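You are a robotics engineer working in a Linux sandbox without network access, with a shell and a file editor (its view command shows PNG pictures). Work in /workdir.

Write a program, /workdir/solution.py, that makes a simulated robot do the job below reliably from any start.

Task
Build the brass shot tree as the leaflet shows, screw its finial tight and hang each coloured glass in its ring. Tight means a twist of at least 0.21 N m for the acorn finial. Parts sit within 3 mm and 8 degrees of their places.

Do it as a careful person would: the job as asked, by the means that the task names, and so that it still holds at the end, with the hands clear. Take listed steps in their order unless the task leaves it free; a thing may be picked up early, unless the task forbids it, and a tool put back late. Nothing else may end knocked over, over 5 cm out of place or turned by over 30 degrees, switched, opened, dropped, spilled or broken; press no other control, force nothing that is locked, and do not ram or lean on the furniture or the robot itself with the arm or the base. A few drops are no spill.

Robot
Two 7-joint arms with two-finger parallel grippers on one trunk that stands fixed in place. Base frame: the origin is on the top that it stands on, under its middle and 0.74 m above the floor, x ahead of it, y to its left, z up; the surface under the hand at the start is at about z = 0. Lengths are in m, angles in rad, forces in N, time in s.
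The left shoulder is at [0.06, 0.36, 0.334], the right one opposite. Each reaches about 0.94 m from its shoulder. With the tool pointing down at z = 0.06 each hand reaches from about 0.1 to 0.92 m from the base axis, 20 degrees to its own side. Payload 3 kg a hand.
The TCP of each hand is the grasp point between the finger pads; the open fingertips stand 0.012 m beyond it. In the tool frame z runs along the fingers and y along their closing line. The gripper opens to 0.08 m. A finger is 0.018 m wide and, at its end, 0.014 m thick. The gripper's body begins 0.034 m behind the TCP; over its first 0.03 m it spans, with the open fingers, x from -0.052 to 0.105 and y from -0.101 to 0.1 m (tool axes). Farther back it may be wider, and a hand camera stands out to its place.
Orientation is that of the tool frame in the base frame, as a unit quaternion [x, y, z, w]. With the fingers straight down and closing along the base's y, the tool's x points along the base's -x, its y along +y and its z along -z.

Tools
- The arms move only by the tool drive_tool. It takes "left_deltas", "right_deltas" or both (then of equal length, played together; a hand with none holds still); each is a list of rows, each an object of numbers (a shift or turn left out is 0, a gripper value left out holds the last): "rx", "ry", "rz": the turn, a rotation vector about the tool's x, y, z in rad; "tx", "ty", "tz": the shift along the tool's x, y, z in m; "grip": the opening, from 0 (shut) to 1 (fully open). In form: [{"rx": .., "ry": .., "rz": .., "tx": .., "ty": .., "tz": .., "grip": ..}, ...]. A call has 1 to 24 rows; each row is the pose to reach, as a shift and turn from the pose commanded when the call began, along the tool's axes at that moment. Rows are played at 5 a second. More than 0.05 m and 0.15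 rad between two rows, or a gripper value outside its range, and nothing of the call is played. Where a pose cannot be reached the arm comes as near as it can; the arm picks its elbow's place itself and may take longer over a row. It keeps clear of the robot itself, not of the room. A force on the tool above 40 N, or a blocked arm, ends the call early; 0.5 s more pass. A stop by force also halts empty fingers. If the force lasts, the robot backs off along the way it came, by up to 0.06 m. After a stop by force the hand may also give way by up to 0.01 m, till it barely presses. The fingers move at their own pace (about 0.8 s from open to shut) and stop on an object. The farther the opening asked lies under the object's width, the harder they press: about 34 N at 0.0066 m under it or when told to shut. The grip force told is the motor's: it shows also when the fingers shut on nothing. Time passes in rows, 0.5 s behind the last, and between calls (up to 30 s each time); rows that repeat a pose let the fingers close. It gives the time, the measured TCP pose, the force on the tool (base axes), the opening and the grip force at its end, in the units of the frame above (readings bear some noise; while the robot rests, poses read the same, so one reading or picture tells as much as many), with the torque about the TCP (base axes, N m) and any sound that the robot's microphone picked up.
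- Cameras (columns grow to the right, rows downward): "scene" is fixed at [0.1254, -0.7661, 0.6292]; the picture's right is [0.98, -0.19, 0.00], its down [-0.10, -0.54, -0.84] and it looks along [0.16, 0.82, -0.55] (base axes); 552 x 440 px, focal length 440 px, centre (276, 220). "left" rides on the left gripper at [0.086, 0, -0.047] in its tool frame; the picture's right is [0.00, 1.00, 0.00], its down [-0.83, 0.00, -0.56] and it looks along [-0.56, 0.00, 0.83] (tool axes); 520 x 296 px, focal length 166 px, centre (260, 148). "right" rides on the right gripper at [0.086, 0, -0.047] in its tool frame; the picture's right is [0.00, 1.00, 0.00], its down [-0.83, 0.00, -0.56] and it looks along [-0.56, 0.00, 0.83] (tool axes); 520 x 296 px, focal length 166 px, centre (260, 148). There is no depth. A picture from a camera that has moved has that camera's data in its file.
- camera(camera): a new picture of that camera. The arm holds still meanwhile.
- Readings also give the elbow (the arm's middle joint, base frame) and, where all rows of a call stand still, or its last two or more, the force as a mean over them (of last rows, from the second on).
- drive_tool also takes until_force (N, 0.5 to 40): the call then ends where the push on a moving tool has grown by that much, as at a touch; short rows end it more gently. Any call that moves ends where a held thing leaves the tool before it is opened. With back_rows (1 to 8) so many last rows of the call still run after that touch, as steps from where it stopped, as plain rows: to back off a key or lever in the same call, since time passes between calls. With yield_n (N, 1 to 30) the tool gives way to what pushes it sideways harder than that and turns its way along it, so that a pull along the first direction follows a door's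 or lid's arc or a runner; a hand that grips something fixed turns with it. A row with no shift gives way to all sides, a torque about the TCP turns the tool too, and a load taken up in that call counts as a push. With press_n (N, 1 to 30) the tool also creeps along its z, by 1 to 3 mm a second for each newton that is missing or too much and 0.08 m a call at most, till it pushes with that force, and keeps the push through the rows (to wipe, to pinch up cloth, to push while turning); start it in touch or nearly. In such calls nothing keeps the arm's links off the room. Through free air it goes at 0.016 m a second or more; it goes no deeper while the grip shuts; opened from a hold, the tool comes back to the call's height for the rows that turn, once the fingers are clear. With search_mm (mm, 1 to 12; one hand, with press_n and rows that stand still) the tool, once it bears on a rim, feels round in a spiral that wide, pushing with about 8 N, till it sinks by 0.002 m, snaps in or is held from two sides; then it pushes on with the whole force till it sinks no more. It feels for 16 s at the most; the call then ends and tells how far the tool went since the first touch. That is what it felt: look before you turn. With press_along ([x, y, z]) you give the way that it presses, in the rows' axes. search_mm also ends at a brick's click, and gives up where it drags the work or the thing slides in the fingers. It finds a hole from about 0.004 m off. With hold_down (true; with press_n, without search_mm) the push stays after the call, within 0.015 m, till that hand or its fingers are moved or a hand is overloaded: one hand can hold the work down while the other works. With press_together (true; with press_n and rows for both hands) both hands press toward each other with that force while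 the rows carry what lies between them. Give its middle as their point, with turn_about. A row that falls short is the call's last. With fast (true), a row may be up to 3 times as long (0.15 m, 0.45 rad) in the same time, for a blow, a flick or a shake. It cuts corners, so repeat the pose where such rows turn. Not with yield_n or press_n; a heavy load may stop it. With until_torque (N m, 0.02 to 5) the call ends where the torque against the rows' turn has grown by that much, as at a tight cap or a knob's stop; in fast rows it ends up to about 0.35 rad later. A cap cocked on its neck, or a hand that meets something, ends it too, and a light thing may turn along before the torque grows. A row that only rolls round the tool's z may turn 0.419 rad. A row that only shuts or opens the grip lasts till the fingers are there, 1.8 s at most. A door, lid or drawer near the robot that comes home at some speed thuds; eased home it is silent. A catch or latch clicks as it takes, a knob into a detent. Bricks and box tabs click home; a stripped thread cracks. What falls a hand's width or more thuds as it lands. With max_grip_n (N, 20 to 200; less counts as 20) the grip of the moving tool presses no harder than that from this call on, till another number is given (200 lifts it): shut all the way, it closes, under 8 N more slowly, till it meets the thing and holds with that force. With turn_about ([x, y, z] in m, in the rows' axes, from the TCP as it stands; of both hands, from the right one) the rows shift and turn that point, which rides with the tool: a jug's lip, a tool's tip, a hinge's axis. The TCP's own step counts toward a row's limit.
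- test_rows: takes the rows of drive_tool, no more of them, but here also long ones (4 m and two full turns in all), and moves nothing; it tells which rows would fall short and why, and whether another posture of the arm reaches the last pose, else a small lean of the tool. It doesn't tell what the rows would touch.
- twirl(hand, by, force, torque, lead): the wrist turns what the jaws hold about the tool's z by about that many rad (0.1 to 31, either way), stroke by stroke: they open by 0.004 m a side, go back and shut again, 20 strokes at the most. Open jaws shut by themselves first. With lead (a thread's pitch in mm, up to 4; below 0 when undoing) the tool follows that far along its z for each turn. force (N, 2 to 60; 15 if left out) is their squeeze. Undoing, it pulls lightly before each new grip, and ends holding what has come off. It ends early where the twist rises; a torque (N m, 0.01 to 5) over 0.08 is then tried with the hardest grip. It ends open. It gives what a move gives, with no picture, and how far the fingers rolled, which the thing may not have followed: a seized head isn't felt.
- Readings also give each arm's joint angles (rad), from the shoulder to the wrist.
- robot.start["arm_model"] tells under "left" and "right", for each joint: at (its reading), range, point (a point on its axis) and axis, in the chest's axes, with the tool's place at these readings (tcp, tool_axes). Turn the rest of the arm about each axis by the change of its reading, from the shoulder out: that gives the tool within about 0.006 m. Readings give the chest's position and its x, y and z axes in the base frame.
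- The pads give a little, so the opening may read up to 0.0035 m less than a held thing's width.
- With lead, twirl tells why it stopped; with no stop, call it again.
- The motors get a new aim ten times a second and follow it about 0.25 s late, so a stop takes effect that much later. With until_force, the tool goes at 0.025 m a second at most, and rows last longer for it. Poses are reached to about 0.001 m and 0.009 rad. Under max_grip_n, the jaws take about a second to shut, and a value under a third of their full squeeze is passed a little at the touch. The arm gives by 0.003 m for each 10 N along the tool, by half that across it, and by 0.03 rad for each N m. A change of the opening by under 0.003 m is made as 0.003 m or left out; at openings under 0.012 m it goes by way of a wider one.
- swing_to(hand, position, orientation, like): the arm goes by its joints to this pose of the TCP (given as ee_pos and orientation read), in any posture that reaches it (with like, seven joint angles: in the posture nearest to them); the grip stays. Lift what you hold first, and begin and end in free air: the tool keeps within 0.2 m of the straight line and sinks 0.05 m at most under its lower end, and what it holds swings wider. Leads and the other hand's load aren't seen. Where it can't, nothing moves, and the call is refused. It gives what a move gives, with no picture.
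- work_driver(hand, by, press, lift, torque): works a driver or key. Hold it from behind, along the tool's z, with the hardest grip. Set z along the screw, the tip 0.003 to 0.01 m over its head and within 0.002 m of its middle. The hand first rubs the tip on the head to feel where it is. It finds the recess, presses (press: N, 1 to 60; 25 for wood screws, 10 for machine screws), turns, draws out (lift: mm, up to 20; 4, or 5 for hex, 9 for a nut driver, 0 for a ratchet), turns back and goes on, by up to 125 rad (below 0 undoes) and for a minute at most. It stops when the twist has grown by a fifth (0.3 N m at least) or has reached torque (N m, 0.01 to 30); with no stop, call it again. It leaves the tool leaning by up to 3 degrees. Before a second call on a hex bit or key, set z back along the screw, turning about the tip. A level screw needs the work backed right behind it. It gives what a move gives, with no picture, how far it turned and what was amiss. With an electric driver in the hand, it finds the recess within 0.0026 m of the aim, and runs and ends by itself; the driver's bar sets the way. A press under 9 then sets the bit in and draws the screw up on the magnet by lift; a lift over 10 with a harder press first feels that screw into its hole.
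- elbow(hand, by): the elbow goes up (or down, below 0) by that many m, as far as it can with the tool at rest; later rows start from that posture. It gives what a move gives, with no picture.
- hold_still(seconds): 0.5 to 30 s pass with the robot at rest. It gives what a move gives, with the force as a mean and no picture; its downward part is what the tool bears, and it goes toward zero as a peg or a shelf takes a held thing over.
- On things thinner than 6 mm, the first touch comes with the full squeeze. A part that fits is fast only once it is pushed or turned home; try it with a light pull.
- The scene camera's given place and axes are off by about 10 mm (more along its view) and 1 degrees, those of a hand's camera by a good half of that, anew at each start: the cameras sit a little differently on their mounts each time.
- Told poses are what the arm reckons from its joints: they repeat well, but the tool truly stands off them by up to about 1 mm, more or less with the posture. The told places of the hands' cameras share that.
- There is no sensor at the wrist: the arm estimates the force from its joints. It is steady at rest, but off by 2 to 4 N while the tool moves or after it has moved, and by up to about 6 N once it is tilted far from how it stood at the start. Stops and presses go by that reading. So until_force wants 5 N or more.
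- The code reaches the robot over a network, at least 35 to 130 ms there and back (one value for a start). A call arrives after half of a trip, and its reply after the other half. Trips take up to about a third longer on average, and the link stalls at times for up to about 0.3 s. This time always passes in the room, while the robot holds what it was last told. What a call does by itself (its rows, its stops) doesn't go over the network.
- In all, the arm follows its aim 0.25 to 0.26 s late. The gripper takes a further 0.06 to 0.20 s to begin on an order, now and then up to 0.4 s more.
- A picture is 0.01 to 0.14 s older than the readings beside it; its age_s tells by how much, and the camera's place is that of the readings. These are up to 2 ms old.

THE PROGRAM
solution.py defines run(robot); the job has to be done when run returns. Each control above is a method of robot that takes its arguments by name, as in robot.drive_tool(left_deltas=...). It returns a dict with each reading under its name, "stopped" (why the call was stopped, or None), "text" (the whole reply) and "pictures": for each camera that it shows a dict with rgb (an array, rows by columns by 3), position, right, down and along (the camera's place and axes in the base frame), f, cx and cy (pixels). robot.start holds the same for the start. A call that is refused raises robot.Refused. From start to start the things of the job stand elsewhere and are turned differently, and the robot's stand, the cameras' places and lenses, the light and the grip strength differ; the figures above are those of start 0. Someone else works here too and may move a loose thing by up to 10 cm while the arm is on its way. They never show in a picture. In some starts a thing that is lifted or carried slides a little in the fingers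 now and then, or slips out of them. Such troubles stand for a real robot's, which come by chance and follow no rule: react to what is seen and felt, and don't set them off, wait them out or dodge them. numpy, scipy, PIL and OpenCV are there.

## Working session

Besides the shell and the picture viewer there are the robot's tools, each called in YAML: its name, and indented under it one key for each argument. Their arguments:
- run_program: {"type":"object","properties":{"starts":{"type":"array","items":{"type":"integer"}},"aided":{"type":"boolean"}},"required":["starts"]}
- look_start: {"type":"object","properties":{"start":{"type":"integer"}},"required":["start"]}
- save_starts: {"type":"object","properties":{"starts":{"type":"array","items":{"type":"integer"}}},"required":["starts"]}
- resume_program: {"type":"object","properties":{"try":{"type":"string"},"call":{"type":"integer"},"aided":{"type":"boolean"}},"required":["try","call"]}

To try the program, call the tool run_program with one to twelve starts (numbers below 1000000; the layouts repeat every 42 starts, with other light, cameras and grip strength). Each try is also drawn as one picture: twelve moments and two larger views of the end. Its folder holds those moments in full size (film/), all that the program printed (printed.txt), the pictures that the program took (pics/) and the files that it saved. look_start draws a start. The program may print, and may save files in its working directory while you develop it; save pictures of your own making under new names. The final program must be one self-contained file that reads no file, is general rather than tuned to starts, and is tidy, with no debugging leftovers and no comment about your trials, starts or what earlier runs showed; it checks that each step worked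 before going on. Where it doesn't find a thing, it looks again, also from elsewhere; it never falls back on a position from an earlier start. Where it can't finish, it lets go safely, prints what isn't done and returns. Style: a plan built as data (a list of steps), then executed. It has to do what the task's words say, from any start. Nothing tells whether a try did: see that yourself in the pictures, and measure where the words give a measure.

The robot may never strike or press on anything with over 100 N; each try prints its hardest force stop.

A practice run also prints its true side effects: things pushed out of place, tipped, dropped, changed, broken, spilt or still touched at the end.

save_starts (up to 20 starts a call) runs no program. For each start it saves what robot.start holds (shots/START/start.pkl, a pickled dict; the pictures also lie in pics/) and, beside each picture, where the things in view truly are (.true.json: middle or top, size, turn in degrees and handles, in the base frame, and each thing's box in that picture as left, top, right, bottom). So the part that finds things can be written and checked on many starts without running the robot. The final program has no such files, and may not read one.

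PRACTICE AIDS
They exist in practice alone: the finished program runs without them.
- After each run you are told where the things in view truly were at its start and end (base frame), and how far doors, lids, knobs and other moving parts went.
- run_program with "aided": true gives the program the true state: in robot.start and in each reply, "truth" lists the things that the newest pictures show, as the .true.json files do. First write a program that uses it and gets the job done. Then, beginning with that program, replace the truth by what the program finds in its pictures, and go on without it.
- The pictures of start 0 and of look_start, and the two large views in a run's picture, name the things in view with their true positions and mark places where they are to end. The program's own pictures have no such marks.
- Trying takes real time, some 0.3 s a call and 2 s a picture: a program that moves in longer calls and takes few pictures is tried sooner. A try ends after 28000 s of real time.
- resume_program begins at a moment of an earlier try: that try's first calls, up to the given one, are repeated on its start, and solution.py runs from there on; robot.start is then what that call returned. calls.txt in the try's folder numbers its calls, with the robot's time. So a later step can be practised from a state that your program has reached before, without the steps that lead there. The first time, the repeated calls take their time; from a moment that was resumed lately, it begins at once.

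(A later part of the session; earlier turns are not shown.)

run_program:
  starts: [10,13,22,38,6,34]
  aided: true

```text
start 10: the program ran to its end; ended at 1023 s after 555 calls; force stops 0; side effects: none; picture: runs/041_start10/film.png
truly, at the start (base frame, m): tree stand middle [0.354, -0.015, 0.108], turned -73.0 degrees; long tree arm middle [0.275, 0.13, 0.009], turned 0.0 degrees; spacer sleeve middle [0.307, -0.162, 0.023], turned 41.0 degrees; green shooter glass middle [0.21, -0.096, 0.029], turned -135.0 degrees; medium tree arm middle [0.305, 0.2, 0.009], turned 1.0 degrees; spacer sleeve middle [0.336, -0.332, 0.023], turned -108.0 degrees; orange shooter glass middle [0.412, -0.327, 0.029], turned 92.0 degrees; orange shooter glass middle [0.014, -0.177, 0.029], turned 30.0 degrees; short tree arm middle [0.239, 0.323, 0.009], turned 141.0 degrees; blue shooter glass middle [0.21, -0.241, 0.029], turned -165.0 degrees; blue shooter glass middle [0.337, -0.228, 0.029], turned -91.0 degrees; acorn finial middle [0.279, -0.337, 0.012], turned -102.0 degrees; shot tree leaflet middle [0.563, -0.142, 0.133], turned -89.0 degrees; red dasher bottle middle [0.365, -0.425, 0.05], turned -90.0 degrees; small rye bottle middle [0.39, -0.515, 0.07], turned -90.0 degrees; mist pump middle [0.26, -0.435, 0.057], turned -90.0 degrees
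truly, at the end (base frame, m): tree stand middle [0.309, 0.023, 0.108], turned -73.0 degrees; long tree arm middle [0.309, 0.023, 0.067], turned -71.0 degrees; spacer sleeve middle [0.309, 0.023, 0.099], turned 50.0 degrees; green shooter glass middle [0.269, 0.143, 0.056], turned -26.0 degrees; green shooter glass middle [0.35, -0.095, 0.056], turned -41.0 degrees; medium tree arm middle [0.309, 0.023, 0.131], turned -12.0 degrees; spacer sleeve middle [0.309, 0.023, 0.163], turned -136.0 degrees; orange shooter glass middle [0.403, 0.004, 0.12], turned 19.0 degrees; orange shooter glass middle [0.214, 0.043, 0.12], turned 167.0 degrees; short tree arm middle [0.309, 0.023, 0.195], turned 47.0 degrees; blue shooter glass middle [0.356, 0.073, 0.184], turned -178.0 degrees; blue shooter glass middle [0.263, -0.027, 0.184], turned -58.0 degrees; acorn finial middle [0.309, 0.023, 0.225], turned -62.0 degrees; bar board middle [0.28, -0.78, 0.022], turned -90.0 degrees; copper stirring spoon middle [0.137, -0.777, 0.021], turned -90.0 degrees; pewter saucer middle [0.21, 0.645, 0.007], turned -90.0 degrees
[54] find the parts: the stand was not seen clearly
[252] aside finial
[268] set_on the finial: the finial slipped out of the left hand
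[280] pick_out finial True like 0.69 from (280.8 -337.1 37.8) to (278.8 -348.3 12.7) lying ERR (-0.2 -0.3 0.7) tilt 102/103
[280] aside finial
[312] pick_out finial True like 0.70 from (367.8 264.1 12.7) to (373.9 264.1 12.7) lying ERR (-0.1 0.1 0.7) tilt 102/103
[555] The tree is built, its finial is tight and the six glasses hang in their rings.

start 13: the program ran to its end; ended at 509 s after 289 calls; force stops 0; side effects: none; picture: runs/041_start13/film.png
truly, at the start (base frame, m): tree stand middle [0.357, 0.061, 0.108], turned -92.0 degrees; long tree arm middle [0.375, 0.18, 0.009], turned 0.0 degrees; spacer sleeve middle [0.205, 0.243, 0.023], turned 52.0 degrees; green shooter glass middle [0.398, -0.085, 0.029], turned 7.0 degrees; green shooter glass middle [0.222, -0.001, 0.029], turned -172.0 degrees; medium tree arm middle [0.416, 0.255, 0.009], turned 1.0 degrees; spacer sleeve middle [0.129, 0.013, 0.023], turned 28.0 degrees; orange shooter glass middle [0.473, -0.22, 0.029], turned 51.0 degrees; orange shooter glass middle [0.495, 0.0, 0.029], turned -55.0 degrees; short tree arm middle [0.278, 0.376, 0.009], turned 15.0 degrees; blue shooter glass middle [0.523, -0.104, 0.029], turned 177.0 degrees; blue shooter glass middle [0.266, -0.285, 0.029], turned 89.0 degrees; acorn finial middle [0.288, -0.129, 0.012], turned 26.0 degrees; shot tree leaflet middle [0.674, -0.11, 0.133], turned -90.0 degrees; red dasher bottle middle [0.465, -0.375, 0.05], turned -90.0 degrees; small rye bottle middle [0.49, -0.465, 0.07], turned -90.0 degrees
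truly, at the end (base frame, m): 
[54] find the parts: the stand was not seen clearly
[180] thread the medium arm: the medium arm slipped out of the left hand
[188] pick_out medium arm True like 0.67 from (415.0 256.0 315.2) to (417.7 312.3 8.9) upright 
[195] thread the medium arm: the medium arm is not where it was
[204] pick_out medium arm True like 0.61 from (417.4 309.0 8.9) to (418.4 313.3 8.9) upright 
[211] thread the medium arm: the medium arm is not where it was
[220] pick_out medium arm True like 0.66 from (417.3 308.8 8.9) to (418.0 311.4 8.9) upright 
[227] thread the medium arm: the medium arm is not where it was
[236] pick_out medium arm True like 0.66 from (417.6 308.9 8.9) to (417.4 314.1 8.9) upright 
[241] thread the medium arm: the medium arm is not where it was
[249] pick_out medium arm True like 0.64 from (417.4 314.1 8.9) to (418.0 313.9 8.9) upright 
[254] thread the medium arm: the medium arm is not where it was
[262] pick_out medium arm True like 0.66 from (418.0 313.9 8.9) to (417.9 311.0 8.9) upright 
[269] thread the medium arm: the medium arm is not where it was
[278] pick_out medium arm True like 0.62 from (417.9 311.0 8.9) to (417.7 311.0 8.9) upright 
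[286] thread the medium arm: the medium arm is not where it was
[286] Stopped: could not thread the medium arm. Not done: thread the medium arm, true_up the medium arm, thread the sleeve, thread the short arm, true_up the short arm, set_on the finial, tighten the finial, hang the green glass, hang the green glass, hang the orange glass, hang the orange glass, hang the blue glass, hang the blue glass, inspect the parts.

start 22: the program ran to its end; ended at 945 s after 501 calls; force stops 0; side effects: none; picture: runs/041_start22/film.png
truly, at the start (base frame, m): tree stand middle [0.308, 0.053, 0.108], turned -95.0 degrees; long tree arm middle [0.371, 0.178, 0.009], turned 1.0 degrees; spacer sleeve middle [0.068, -0.054, 0.023], turned -73.0 degrees; green shooter glass middle [0.358, -0.172, 0.029], turned 84.0 degrees; green shooter glass middle [0.233, -0.172, 0.029], turned 86.0 degrees; medium tree arm middle [0.407, 0.254, 0.009], turned -2.0 degrees; spacer sleeve middle [0.101, 0.071, 0.023], turned -138.0 degrees; orange shooter glass middle [0.494, -0.289, 0.029], turned -154.0 degrees; orange shooter glass middle [0.386, -0.271, 0.029], turned -87.0 degrees; short tree arm middle [0.29, 0.381, 0.009], turned 136.0 degrees; blue shooter glass middle [0.472, -0.075, 0.029], turned -137.0 degrees; blue shooter glass middle [0.327, -0.087, 0.029], turned -134.0 degrees; acorn finial middle [0.441, 0.039, 0.012], turned 45.0 degrees; shot tree leaflet middle [0.674, -0.11, 0.133], turned -90.0 degrees; absinthe glass middle [0.42, 0.595, 0.053], turned -90.0 degrees; absinthe glass middle [0.42, 0.695, 0.053], turned -90.0 degrees
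truly, at the end (base frame, m): tree stand middle [0.308, 0.053, 0.108], turned -95.0 degrees; long tree arm middle [0.308, 0.053, 0.067], turned 23.0 degrees; spacer sleeve middle [0.309, 0.054, 0.163], turned -4.0 degrees; green shooter glass middle [0.425, 0.103, 0.056], turned 33.0 degrees; green shooter glass middle [0.192, 0.003, 0.056], turned -175.0 degrees; medium tree arm middle [0.308, 0.053, 0.131], turned -97.0 degrees; spacer sleeve middle [0.308, 0.053, 0.099], turned 137.0 degrees; orange shooter glass middle [0.296, -0.043, 0.12], turned -26.0 degrees; orange shooter glass middle [0.321, 0.15, 0.12], turned -154.0 degrees; short tree arm middle [0.308, 0.053, 0.195], turned -37.0 degrees; blue shooter glass middle [0.363, 0.011, 0.184], turned -129.0 degrees; blue shooter glass middle [0.255, 0.095, 0.184], turned 5.0 degrees; acorn finial middle [0.308, 0.053, 0.225], turned -15.0 degrees; copper stirring spoon middle [0.237, -0.727, 0.021], turned -90.0 degrees; absinthe glass middle [0.42, 0.695, 0.053], turned -90.0 degrees; spoon holder middle [0.237, -0.72, 0.013], turned -90.0 degrees
[55] aside finial
[501] The tree is built, its finial is tight and the six glasses hang in their rings.

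start 38: the program ran to its end; ended at 380 s after 221 calls; force stops 0; side effects: tr finial is still touched; picture: runs/041_start38/film.png
truly, at the start (base frame, m): tree stand middle [0.35, 0.114, 0.108], turned 107.0 degrees; long tree arm middle [0.529, 0.111, 0.009], turned 90.0 degrees; spacer sleeve middle [0.473, 0.209, 0.023], turned 162.0 degrees; green shooter glass middle [0.318, -0.207, 0.029], turned -115.0 degrees; green shooter glass middle [0.271, -0.099, 0.029], turned -42.0 degrees; medium tree arm middle [0.312, 0.317, 0.009], turned 0.0 degrees; spacer sleeve middle [0.416, -0.006, 0.023], turned -91.0 degrees; orange shooter glass middle [0.216, -0.178, 0.029], turned 172.0 degrees; orange shooter glass middle [0.37, -0.08, 0.029], turned 23.0 degrees; short tree arm middle [0.511, 0.39, 0.009], turned 175.0 degrees; blue shooter glass middle [0.456, -0.102, 0.029], turned 168.0 degrees; blue shooter glass middle [0.446, -0.249, 0.029], turned -163.0 degrees; acorn finial middle [0.202, 0.077, 0.012], turned -169.0 degrees; shot tree leaflet middle [0.674, -0.06, 0.133], turned -90.0 degrees; red dasher bottle middle [0.465, -0.325, 0.05], turned -90.0 degrees; mist pump middle [0.36, -0.335, 0.057], turned -90.0 degrees
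truly, at the end (base frame, m): tree stand middle [0.35, 0.114, 0.108], turned 107.0 degrees; long tree arm middle [0.35, 0.114, 0.067], turned -14.0 degrees; spacer sleeve middle [0.35, 0.114, 0.163], turned 133.0 degrees; green shooter glass middle [0.318, -0.207, 0.029], turned -115.0 degrees; green shooter glass middle [0.271, -0.099, 0.029], turned -42.0 degrees; medium tree arm middle [0.35, 0.114, 0.131], turned 47.0 degrees; spacer sleeve middle [0.35, 0.114, 0.099], turned -76.0 degrees; orange shooter glass middle [0.216, -0.178, 0.029], turned 172.0 degrees; orange shooter glass middle [0.37, -0.08, 0.029], turned 23.0 degrees; short tree arm middle [0.35, 0.114, 0.195], turned 107.0 degrees; blue shooter glass middle [0.456, -0.102, 0.029], turned 168.0 degrees; blue shooter glass middle [0.446, -0.249, 0.029], turned -163.0 degrees; acorn finial middle [0.273, -0.744, 0.403], turned -171.0 degrees; absinthe glass middle [0.42, 0.745, 0.053], turned -90.0 degrees; copper stirring spoon middle [0.237, -0.677, 0.021], turned -90.0 degrees; slotted spoon middle [0.212, 0.677, 0.016], turned -90.0 degrees
[195] aside finial
[216] set_on the finial: the right arm met something
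[217] set_on the finial: there is no room to put the finial down
[217] set_on the finial: there is no room to put the finial down
[217] set_on the finial: there is no room to put the finial down
[217] set_on the finial: there is no room to put the finial down
[217] set_on the finial: there is no room to put the finial down
[217] set_on the finial: there is no room to put the finial down
[217] set_on the finial: there is no room to put the finial down
[217] Stopped: could not set_on the finial. Not done: set_on the finial, tighten the finial, hang the green glass, hang the green glass, hang the orange glass, hang the orange glass, hang the blue glass, hang the blue glass, inspect the parts.
[217] letting go: there is no room to put the finial down
[217] letting go: there is no room to put the finial down

start 6: the program ran to its end; ended at 927 s after 496 calls; force stops 0; side effects: none; picture: runs/041_start6/film.png
truly, at the start (base frame, m): tree stand middle [0.345, 0.24, 0.108], turned -90.0 degrees; long tree arm middle [0.369, 0.38, 0.009], turned 3.0 degrees; spacer sleeve middle [0.28, 0.047, 0.023], turned 178.0 degrees; green shooter glass middle [0.494, 0.218, 0.029], turned -26.0 degrees; green shooter glass middle [0.476, 0.026, 0.029], turned 52.0 degrees; medium tree arm middle [0.385, 0.455, 0.009], turned 0.0 degrees; spacer sleeve middle [0.212, 0.289, 0.023], turned 119.0 degrees; orange shooter glass middle [0.458, -0.081, 0.029], turned -123.0 degrees; orange shooter glass middle [0.358, 0.076, 0.029], turned -131.0 degrees; short tree arm middle [0.205, 0.563, 0.009], turned -13.0 degrees; blue shooter glass middle [0.251, 0.12, 0.029], turned -107.0 degrees; blue shooter glass middle [0.237, -0.03, 0.029], turned 81.0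 degrees; acorn finial middle [0.53, 0.102, 0.012], turned 20.0 degrees; shot tree leaflet middle [0.67, 0.111, 0.133], turned -90.0 degrees; red dasher bottle middle [0.465, -0.175, 0.05], turned -90.0 degrees; absinthe glass middle [0.42, 0.795, 0.053], turned -90.0 degrees
truly, at the end (base frame, m): tree stand middle [0.345, 0.24, 0.108], turned -90.0 degrees; long tree arm middle [0.345, 0.241, 0.067], turned 30.0 degrees; spacer sleeve middle [0.345, 0.24, 0.163], turned -139.0 degrees; green shooter glass middle [0.235, 0.178, 0.056], turned -42.0 degrees; green shooter glass middle [0.454, 0.304, 0.056], turned 112.0 degrees; medium tree arm middle [0.345, 0.24, 0.131], turned -90.0 degrees; spacer sleeve middle [0.345, 0.241, 0.099], turned 152.0 degrees; orange shooter glass middle [0.345, 0.143, 0.12], turned 25.0 degrees; orange shooter glass middle [0.346, 0.338, 0.12], turned -11.0 degrees; short tree arm middle [0.345, 0.24, 0.195], turned -30.0 degrees; blue shooter glass middle [0.404, 0.205, 0.184], turned -101.0 degrees; blue shooter glass middle [0.285, 0.275, 0.184], turned 65.0 degrees; acorn finial middle [0.345, 0.24, 0.225], turned -29.0 degrees; absinthe glass middle [0.42, 0.795, 0.053], turned -90.0 degrees; absinthe glass middle [0.42, 0.895, 0.053], turned -90.0 degrees; copper stirring spoon middle [0.237, -0.527, 0.021], turned -90.0 degrees
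[53] aside blue glass
[61] thread the long arm: the blue glass is not where it was
[69] pick_out blue glass True like 0.72 from (251.6 119.6 29.0) to (209.5 190.0 29.0) upright ERR (-0.5 -1.0 0.0) tilt 0/0
[69] aside blue glass
[234] aside green glass
[496] The tree is built, its finial is tight and the six glasses hang in their rings.

start 34: the program ran to its end; ended at 965 s after 540 calls; force stops 0; side effects: none; picture: runs/041_start34/film.png
truly, at the start (base frame, m): tree stand middle [0.314, 0.228, 0.108], turned -99.0 degrees; long tree arm middle [0.366, 0.375, 0.009], turned -5.0 degrees; spacer sleeve middle [0.199, 0.305, 0.023], turned 170.0 degrees; green shooter glass middle [0.455, -0.035, 0.029], turned 105.0 degrees; green shooter glass middle [0.257, -0.072, 0.029], turned 85.0 degrees; medium tree arm middle [0.381, 0.463, 0.009], turned 1.0 degrees; spacer sleeve middle [0.174, 0.097, 0.023], turned -81.0 degrees; orange shooter glass middle [0.484, 0.108, 0.029], turned 144.0 degrees; orange shooter glass middle [0.35, -0.088, 0.029], turned -51.0 degrees; short tree arm middle [0.252, 0.559, 0.009], turned -164.0 degrees; blue shooter glass middle [0.315, 0.008, 0.029], turned -134.0 degrees; blue shooter glass middle [0.046, 0.15, 0.029], turned -105.0 degrees; acorn finial middle [0.486, 0.265, 0.012], turned 175.0 degrees; shot tree leaflet middle [0.649, 0.065, 0.133], turned -95.0 degrees; absinthe glass middle [0.42, 0.795, 0.053], turned -90.0 degrees; pewter saucer middle [0.31, 0.795, 0.007], turned -90.0 degrees
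truly, at the end (base frame, m): tree stand middle [0.314, 0.228, 0.108], turned -100.0 degrees; long tree arm middle [0.314, 0.228, 0.067], turned 19.0 degrees; spacer sleeve middle [0.314, 0.228, 0.163], turned -78.0 degrees; green shooter glass middle [0.432, 0.268, 0.056], turned 155.0 degrees; green shooter glass middle [0.194, 0.188, 0.056], turned 165.0 degrees; medium tree arm middle [0.314, 0.228, 0.131], turned -100.0 degrees; spacer sleeve middle [0.314, 0.229, 0.099], turned -61.0 degrees; orange shooter glass middle [0.33, 0.324, 0.12], turned -135.0 degrees; orange shooter glass middle [0.296, 0.133, 0.12], turned 134.0 degrees; short tree arm middle [0.314, 0.228, 0.195], turned 147.0 degrees; blue shooter glass middle [0.256, 0.265, 0.184], turned -106.0 degrees; blue shooter glass middle [0.371, 0.19, 0.184], turned -123.0 degrees; acorn finial middle [0.314, 0.228, 0.225], turned 0.0 degrees; absinthe glass middle [0.42, 0.795, 0.053], turned -90.0 degrees; pewter saucer middle [0.31, 0.795, 0.007], turned -90.0 degrees; absinthe glass middle [0.42, 0.895, 0.053], turned -90.0 degrees
[54] aside sleeve
[227] aside finial
[540] The tree is built, its finial is tight and the six glasses hang in their rings.
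```

```bash
cd /workdir/runs; grep -n "STEP thread the medium" 041_start13/log.txt; awk '/STEP thread the medium/{f=1} f' 041_start13/log.txt | head -75 | cut -c1-230
```

```text
185:STEP thread the medium arm call 162 cpu 79
STEP thread the medium arm call 162 cpu 79
    [163] drive r [0.3043, 0.0543, 0.3506] F[0.2, 2.6, -0.7] g0.0371 t276.0 
    [164] swing r [0.5095, -0.3713, 0.3824] F[0.4, 2.2, -0.6] g0.0371 t282.8 
    [165] swing r [0.2611, -0.7393, 0.404] F[-1.1, 1.5, 0.3] g0.0371 t285.7 
    [166] swing l [0.4288, 0.5111, 0.3824] F[0.8, 0.0, -0.9] g0.08 t288.1 
    [167] swing l [0.4153, 0.2547, 0.3499] F[-0.6, -0.3, -1.9] g0.08 t290.4 
  GRASP medium arm left (415.3 254.9 15.0) yaw -148 tilt 0 cost 1.2 out 0
    [169] drive l [0.4152, 0.2546, 0.3497] F[-0.6, -0.3, -1.8] g0.046 t291.8 
    [170] drive l [0.4151, 0.2559, 0.0851] F[-0.3, -0.4, -0.5] g0.046 t294.0 
    [171] pic 38 left
  confirm medium arm True like 0.81 shift (-0.8 -0.5 0.0) ERR (-1.5 -0.6 -0.1) yaw 0.3 tilt 0/0
  neighbours sho 0.94:0.84
    [172] drive l [0.415, 0.2543, 0.0151] F[1.3, -0.4, -0.8] g0.046 t298.1 6.0
    [173] pic 39 left
  confirm medium arm True like 0.74 shift (-0.8 -0.2 0.0) ERR (-2.3 -0.8 -0.1) yaw 0.5 tilt 0/0
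    [174] drive l [0.414, 0.2547, 0.0153] F[0.3, -2.0, -0.8] g0.046 t299.1 
    [175] drive l [0.4139, 0.2535, 0.0153] F[0.8, -0.9, -0.8] g0.046 t300.0 
    [176] drive l [0.4138, 0.2535, 0.0151] F[-0.3, -1.1, 0.0] g0.0277 t301.2 
    [177] drive l [0.4135, 0.2546, 0.0344] F[-1.2, -1.1, -2.1] g0.0277 t302.2 
    [178] drive l [0.4149, 0.2546, 0.0855] F[0.0, -0.6, -1.6] g0.0277 t303.3 
    [179] drive l [0.4148, 0.2559, 0.3216] F[0.0, -0.5, -2.7] g0.0 t305.3  heard: thud stopped in row 8 (left hand): the held thing left the tool; the commanded pose is now the measured one
    [180] drive l [0.4149, 0.2559, 0.3215] F[0.0, -0.4, -2.5] g0.0 t306.1 
!! thread the medium arm: the medium arm slipped out of the left hand
    [181] drive l [0.415, 0.256, 0.3504] F[0.0, 0.0, -0.8] g0.0 t307.0 
    [182] swing l [0.528, 0.2565, 0.3497] F[-1.2, -0.5, -1.3] g0.0 t310.0 
    [183] drive l [0.5279, 0.2565, 0.3496] F[-1.5, -0.4, -1.2] g0.08 t311.6 
    [184] pic 40 left
    [185] swing l [0.3584, 0.2877, 0.3496] F[0.2, -1.4, -2.3] g0.08 t313.9 
    [186] pic 41 left
    [187] swing l [0.4155, 0.0607, 0.35] F[0.2, 0.3, -1.0] g0.08 t316.2 
    [188] pic 42 left
!! pick_out medium arm True like 0.67 from (415.0 256.0 315.2) to (417.7 312.3 8.9) upright 
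    [189] swing l [0.4173, 0.3124, 0.3499] F[-0.3, -1.6, -0.5] g0.08 t325.3 
  GRASP medium arm left (417.7 312.3 16.6) yaw -27 tilt -12 cost 1.6 out 0
    [191] drive l [0.4174, 0.3124, 0.3497] F[-0.3, -0.7, -0.5] g0.046 t326.7 
    [192] drive l [0.4162, 0.3131, 0.0863] F[0.7, -0.9, -0.8] g0.046 t328.9 
    [193] pic 43 left
  confirm medium arm True like 0.42 shift (-0.4 -3.3 0.0) 
  neighbours sho 0.36:0.85
    [194] drive l [0.4188, 0.3091, 0.017] F[0.7, -0.4, -3.1] g0.046 t332.7 6.0
    [195] pic 44 left
  confirm medium arm False like 0.15 shift (0.0 0.0 0.0) 
!! thread the medium arm: the medium arm is not where it was
    [196] drive l [0.4148, 0.3135, 0.0862] F[-1.7, -1.6, -1.9] g0.046 t334.0 
    [197] drive l [0.4192, 0.3107, 0.3504] F[1.0, -1.4, -1.4] g0.046 t336.4 
    [198] swing l [0.482, 0.1306, 0.3502] F[-0.5, 0.4, -0.1] g0.046 t338.8 
    [199] drive l [0.482, 0.1308, 0.3501] F[-0.5, 0.4, 0.0] g0.08 t340.0 
    [200] pic 45 left
    [201] swing l [0.5152, 0.3661, 0.3497] F[-0.1, 0.2, -0.8] g0.08 t341.9 
    [202] pic 46 left
    [203] swing l [0.3432, 0.2765, 0.3497] F[0.7, 0.2, -1.9] g0.08 t344.0 
    [204] pic 47 left
!! pick_out medium arm True like 0.61 from (417.4 309.0 8.9) to (418.4 313.3 8.9) upright 
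    [205] swing l [0.4194, 0.3129, 0.3499] F[-0.6, -0.9, -3.0] g0.08 t352.4 
  GRASP medium arm left (418.4 313.3 16.6) yaw -26 tilt -12 cost 1.6 out 0
    [207] drive l [0.4182, 0.3131, 0.3498] F[-0.7, -0.7, -1.9] g0.046 t353.8 
    [208] drive l [0.4182, 0.314, 0.0865] F[0.3, -0.3, -0.9] g0.046 t356.2 
    [209] pic 48 left
  confirm medium arm True like 0.41 shift (-1.1 -4.5 0.0) 
  neighbours sho 0.34:0.83
    [210] drive l [0.417, 0.3089, 0.017] F[0.1, -1.6, -1.2] g0.046 t360.1 6.0
    [211] pic 49 left
  confirm medium arm False like 0.18 shift (0.0 0.0 0.0) 
!! thread the medium arm: the medium arm is not where it was
    [212] drive l [0.4184, 0.3139, 0.0867] F[-0.5, -1.4, -2.4] g0.046 t361.4 
    [213] drive l [0.4186, 0.3133, 0.3507] F[-1.5, -0.5, -1.5] g0.046 t363.7 
    [214] swing l [0.4469, 0.1185, 0.35] F[-1.0, 0.4, 0.1] g0.046 t366.5 
    [215] drive l [0.4473, 0.1171, 0.35] F[-0.8, 0.5, -0.1] g0.08 t368.5 
    [216] pic 50 left
    [217] swing l [0.5449, 0.3429, 0.3507] F[0.5, 0.3, -1.3] g0.08 t370.4 
    [218] pic 51 left
    [219] swing l [0.3486, 0.3135, 0.3495] F[-0.1, -0.1, -1.1] g0.08 t372.6 
    [220] pic 52 left
!! pick_out medium arm True like 0.66 from (417.3 308.8 8.9) to (418.0 311.4 8.9) upright 
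    [221] swing l [0.4182, 0.3115, 0.3502] F[-1.4, -2.1, -1.9] g0.08 t381.0 
```

```bash
cd /workdir/runs; awk '/STEP set_on/{f=1} f' 041_start38/log.txt | head -60 | cut -c1-330
```

```text
STEP set_on the finial call 195 cpu 91
!! aside finial
    [196] swing l [0.4572, 0.4351, 0.3811] F[0.4, -1.8, -1.9] g0.0459 t338.9 
    [197] swing l [0.259, 0.7404, 0.404] F[0.7, -1.2, -2.1] g0.0459 t340.8 
    [198] swing r [0.5102, -0.3202, 0.3853] F[-1.6, -1.3, 0.1] g0.0459 t343.7 
    [199] swing r [0.2048, 0.0835, 0.3503] F[0.4, 1.0, 0.3] g0.0459 t346.0 
  GRASP finial right (205.3 84.4 17.1) yaw -146 tilt -24 cost 12.3 out 0
    [201] drive r [0.2045, 0.0836, 0.3502] F[0.2, 1.4, 1.0] g0.0538 t347.1 
    [202] drive r [0.2046, 0.0842, 0.0868] F[-2.1, -0.9, 0.4] g0.0538 t349.4 
    [203] pic 39 right
  confirm finial True like 0.83 shift (-1.4 -0.4 0.0) ERR (-1.6 -0.2 0.7) tilt 102/101
  neighbours gre 0.63:0.49
    [204] drive r [0.2037, 0.0838, 0.0167] F[-1.4, 0.1, 1.2] g0.0538 t353.0 6.0
    [205] pic 40 right
  confirm finial True like 0.69 shift (0.1 -0.2 0.0) ERR (-1.5 -0.4 0.7) tilt 102/101
    [206] drive r [0.2036, 0.0837, 0.0169] F[-1.1, 0.9, 0.9] g0.0538 t354.0 
    [207] drive r [0.2045, 0.0846, 0.0179] F[-0.2, 0.3, 1.5] g0.0538 t354.8 
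    [208] drive r [0.2047, 0.0844, 0.018] F[-0.6, 0.4, 1.6] g0.0297 t357.2 
    [209] drive r [0.2045, 0.0843, 0.0375] F[-0.5, 1.6, -1.1] g0.0297 t358.3 
    [210] drive r [0.2048, 0.0845, 0.0869] F[-0.7, -1.1, -0.1] g0.0297 t359.2 
    [211] drive r [0.2042, 0.0844, 0.3504] F[-0.7, 0.4, -2.7] g0.0297 t361.4 
    [212] swing r [0.3277, 0.3002, 0.42] F[-0.8, 0.3, -1.0] g0.0297 t364.0 
    [213] swing r [0.4013, 0.4289, 0.3491] F[-0.8, 0.8, -2.1] g0.0297 t366.3 
    [215] pic 41 right
  grip finial True sup 0.40/80 slide (1.4 0.2 5.5) [ -0.7 -37.1  -2.4] ERR (0.4 5.0 1.2) tilt 69/102
  neighbours
    [216] drive r [0.4002, 0.4263, 0.1508] F[-1.2, 0.9, 0.8] g0.0297 t368.8  the right wrist leant on something, up to 40 N stops so far: 1 stopped in row 8 (right hand): the arm was blocked (hand on something outside); the commanded pose is now the measured one
!! set_on the finial: the right arm met something
    [217] drive r [0.4003, 0.4267, 0.3498] F[0.0, -0.1, -0.9] g0.0297 t370.6  stops so far: 1
!! set_on the finial: there is no room to put the finial down
!! set_on the finial: there is no room to put the finial down
!! set_on the finial: there is no room to put the finial down
!! set_on the finial: there is no room to put the finial down
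!! set_on the finial: there is no room to put the finial down
!! set_on the finial: there is no room to put the finial down
!! set_on the finial: there is no room to put the finial down
!! Stopped: could not set_on the finial. Not done: set_on the finial, tighten the finial, hang the green glass, hang the green glass, hang the orange glass, hang the orange glass, hang the blue glass, hang the blue glass, inspect the parts.
!! letting go: there is no room to put the finial down
!! letting go: there is no room to put the finial down
    [218] swing r [0.6871, 0.1057, 0.5252] F[-0.1, 1.8, 0.2] g0.0297 t373.8  stops so far: 1
    [219] swing r [0.7238, -0.2943, 0.6565] F[0.3, 0.3, 0.7] g0.0297 t376.3  stops so far: 1
    [220] swing r [0.559, -0.6401, 0.5196] F[0.0, -0.4, -1.0] g0.0297 t377.9  stops so far: 1
    [221] swing r [0.2611, -0.7402, 0.4046] F[-2.5, 0.5, -2.7] g0.0297 t380.3  stops so far: 1
```

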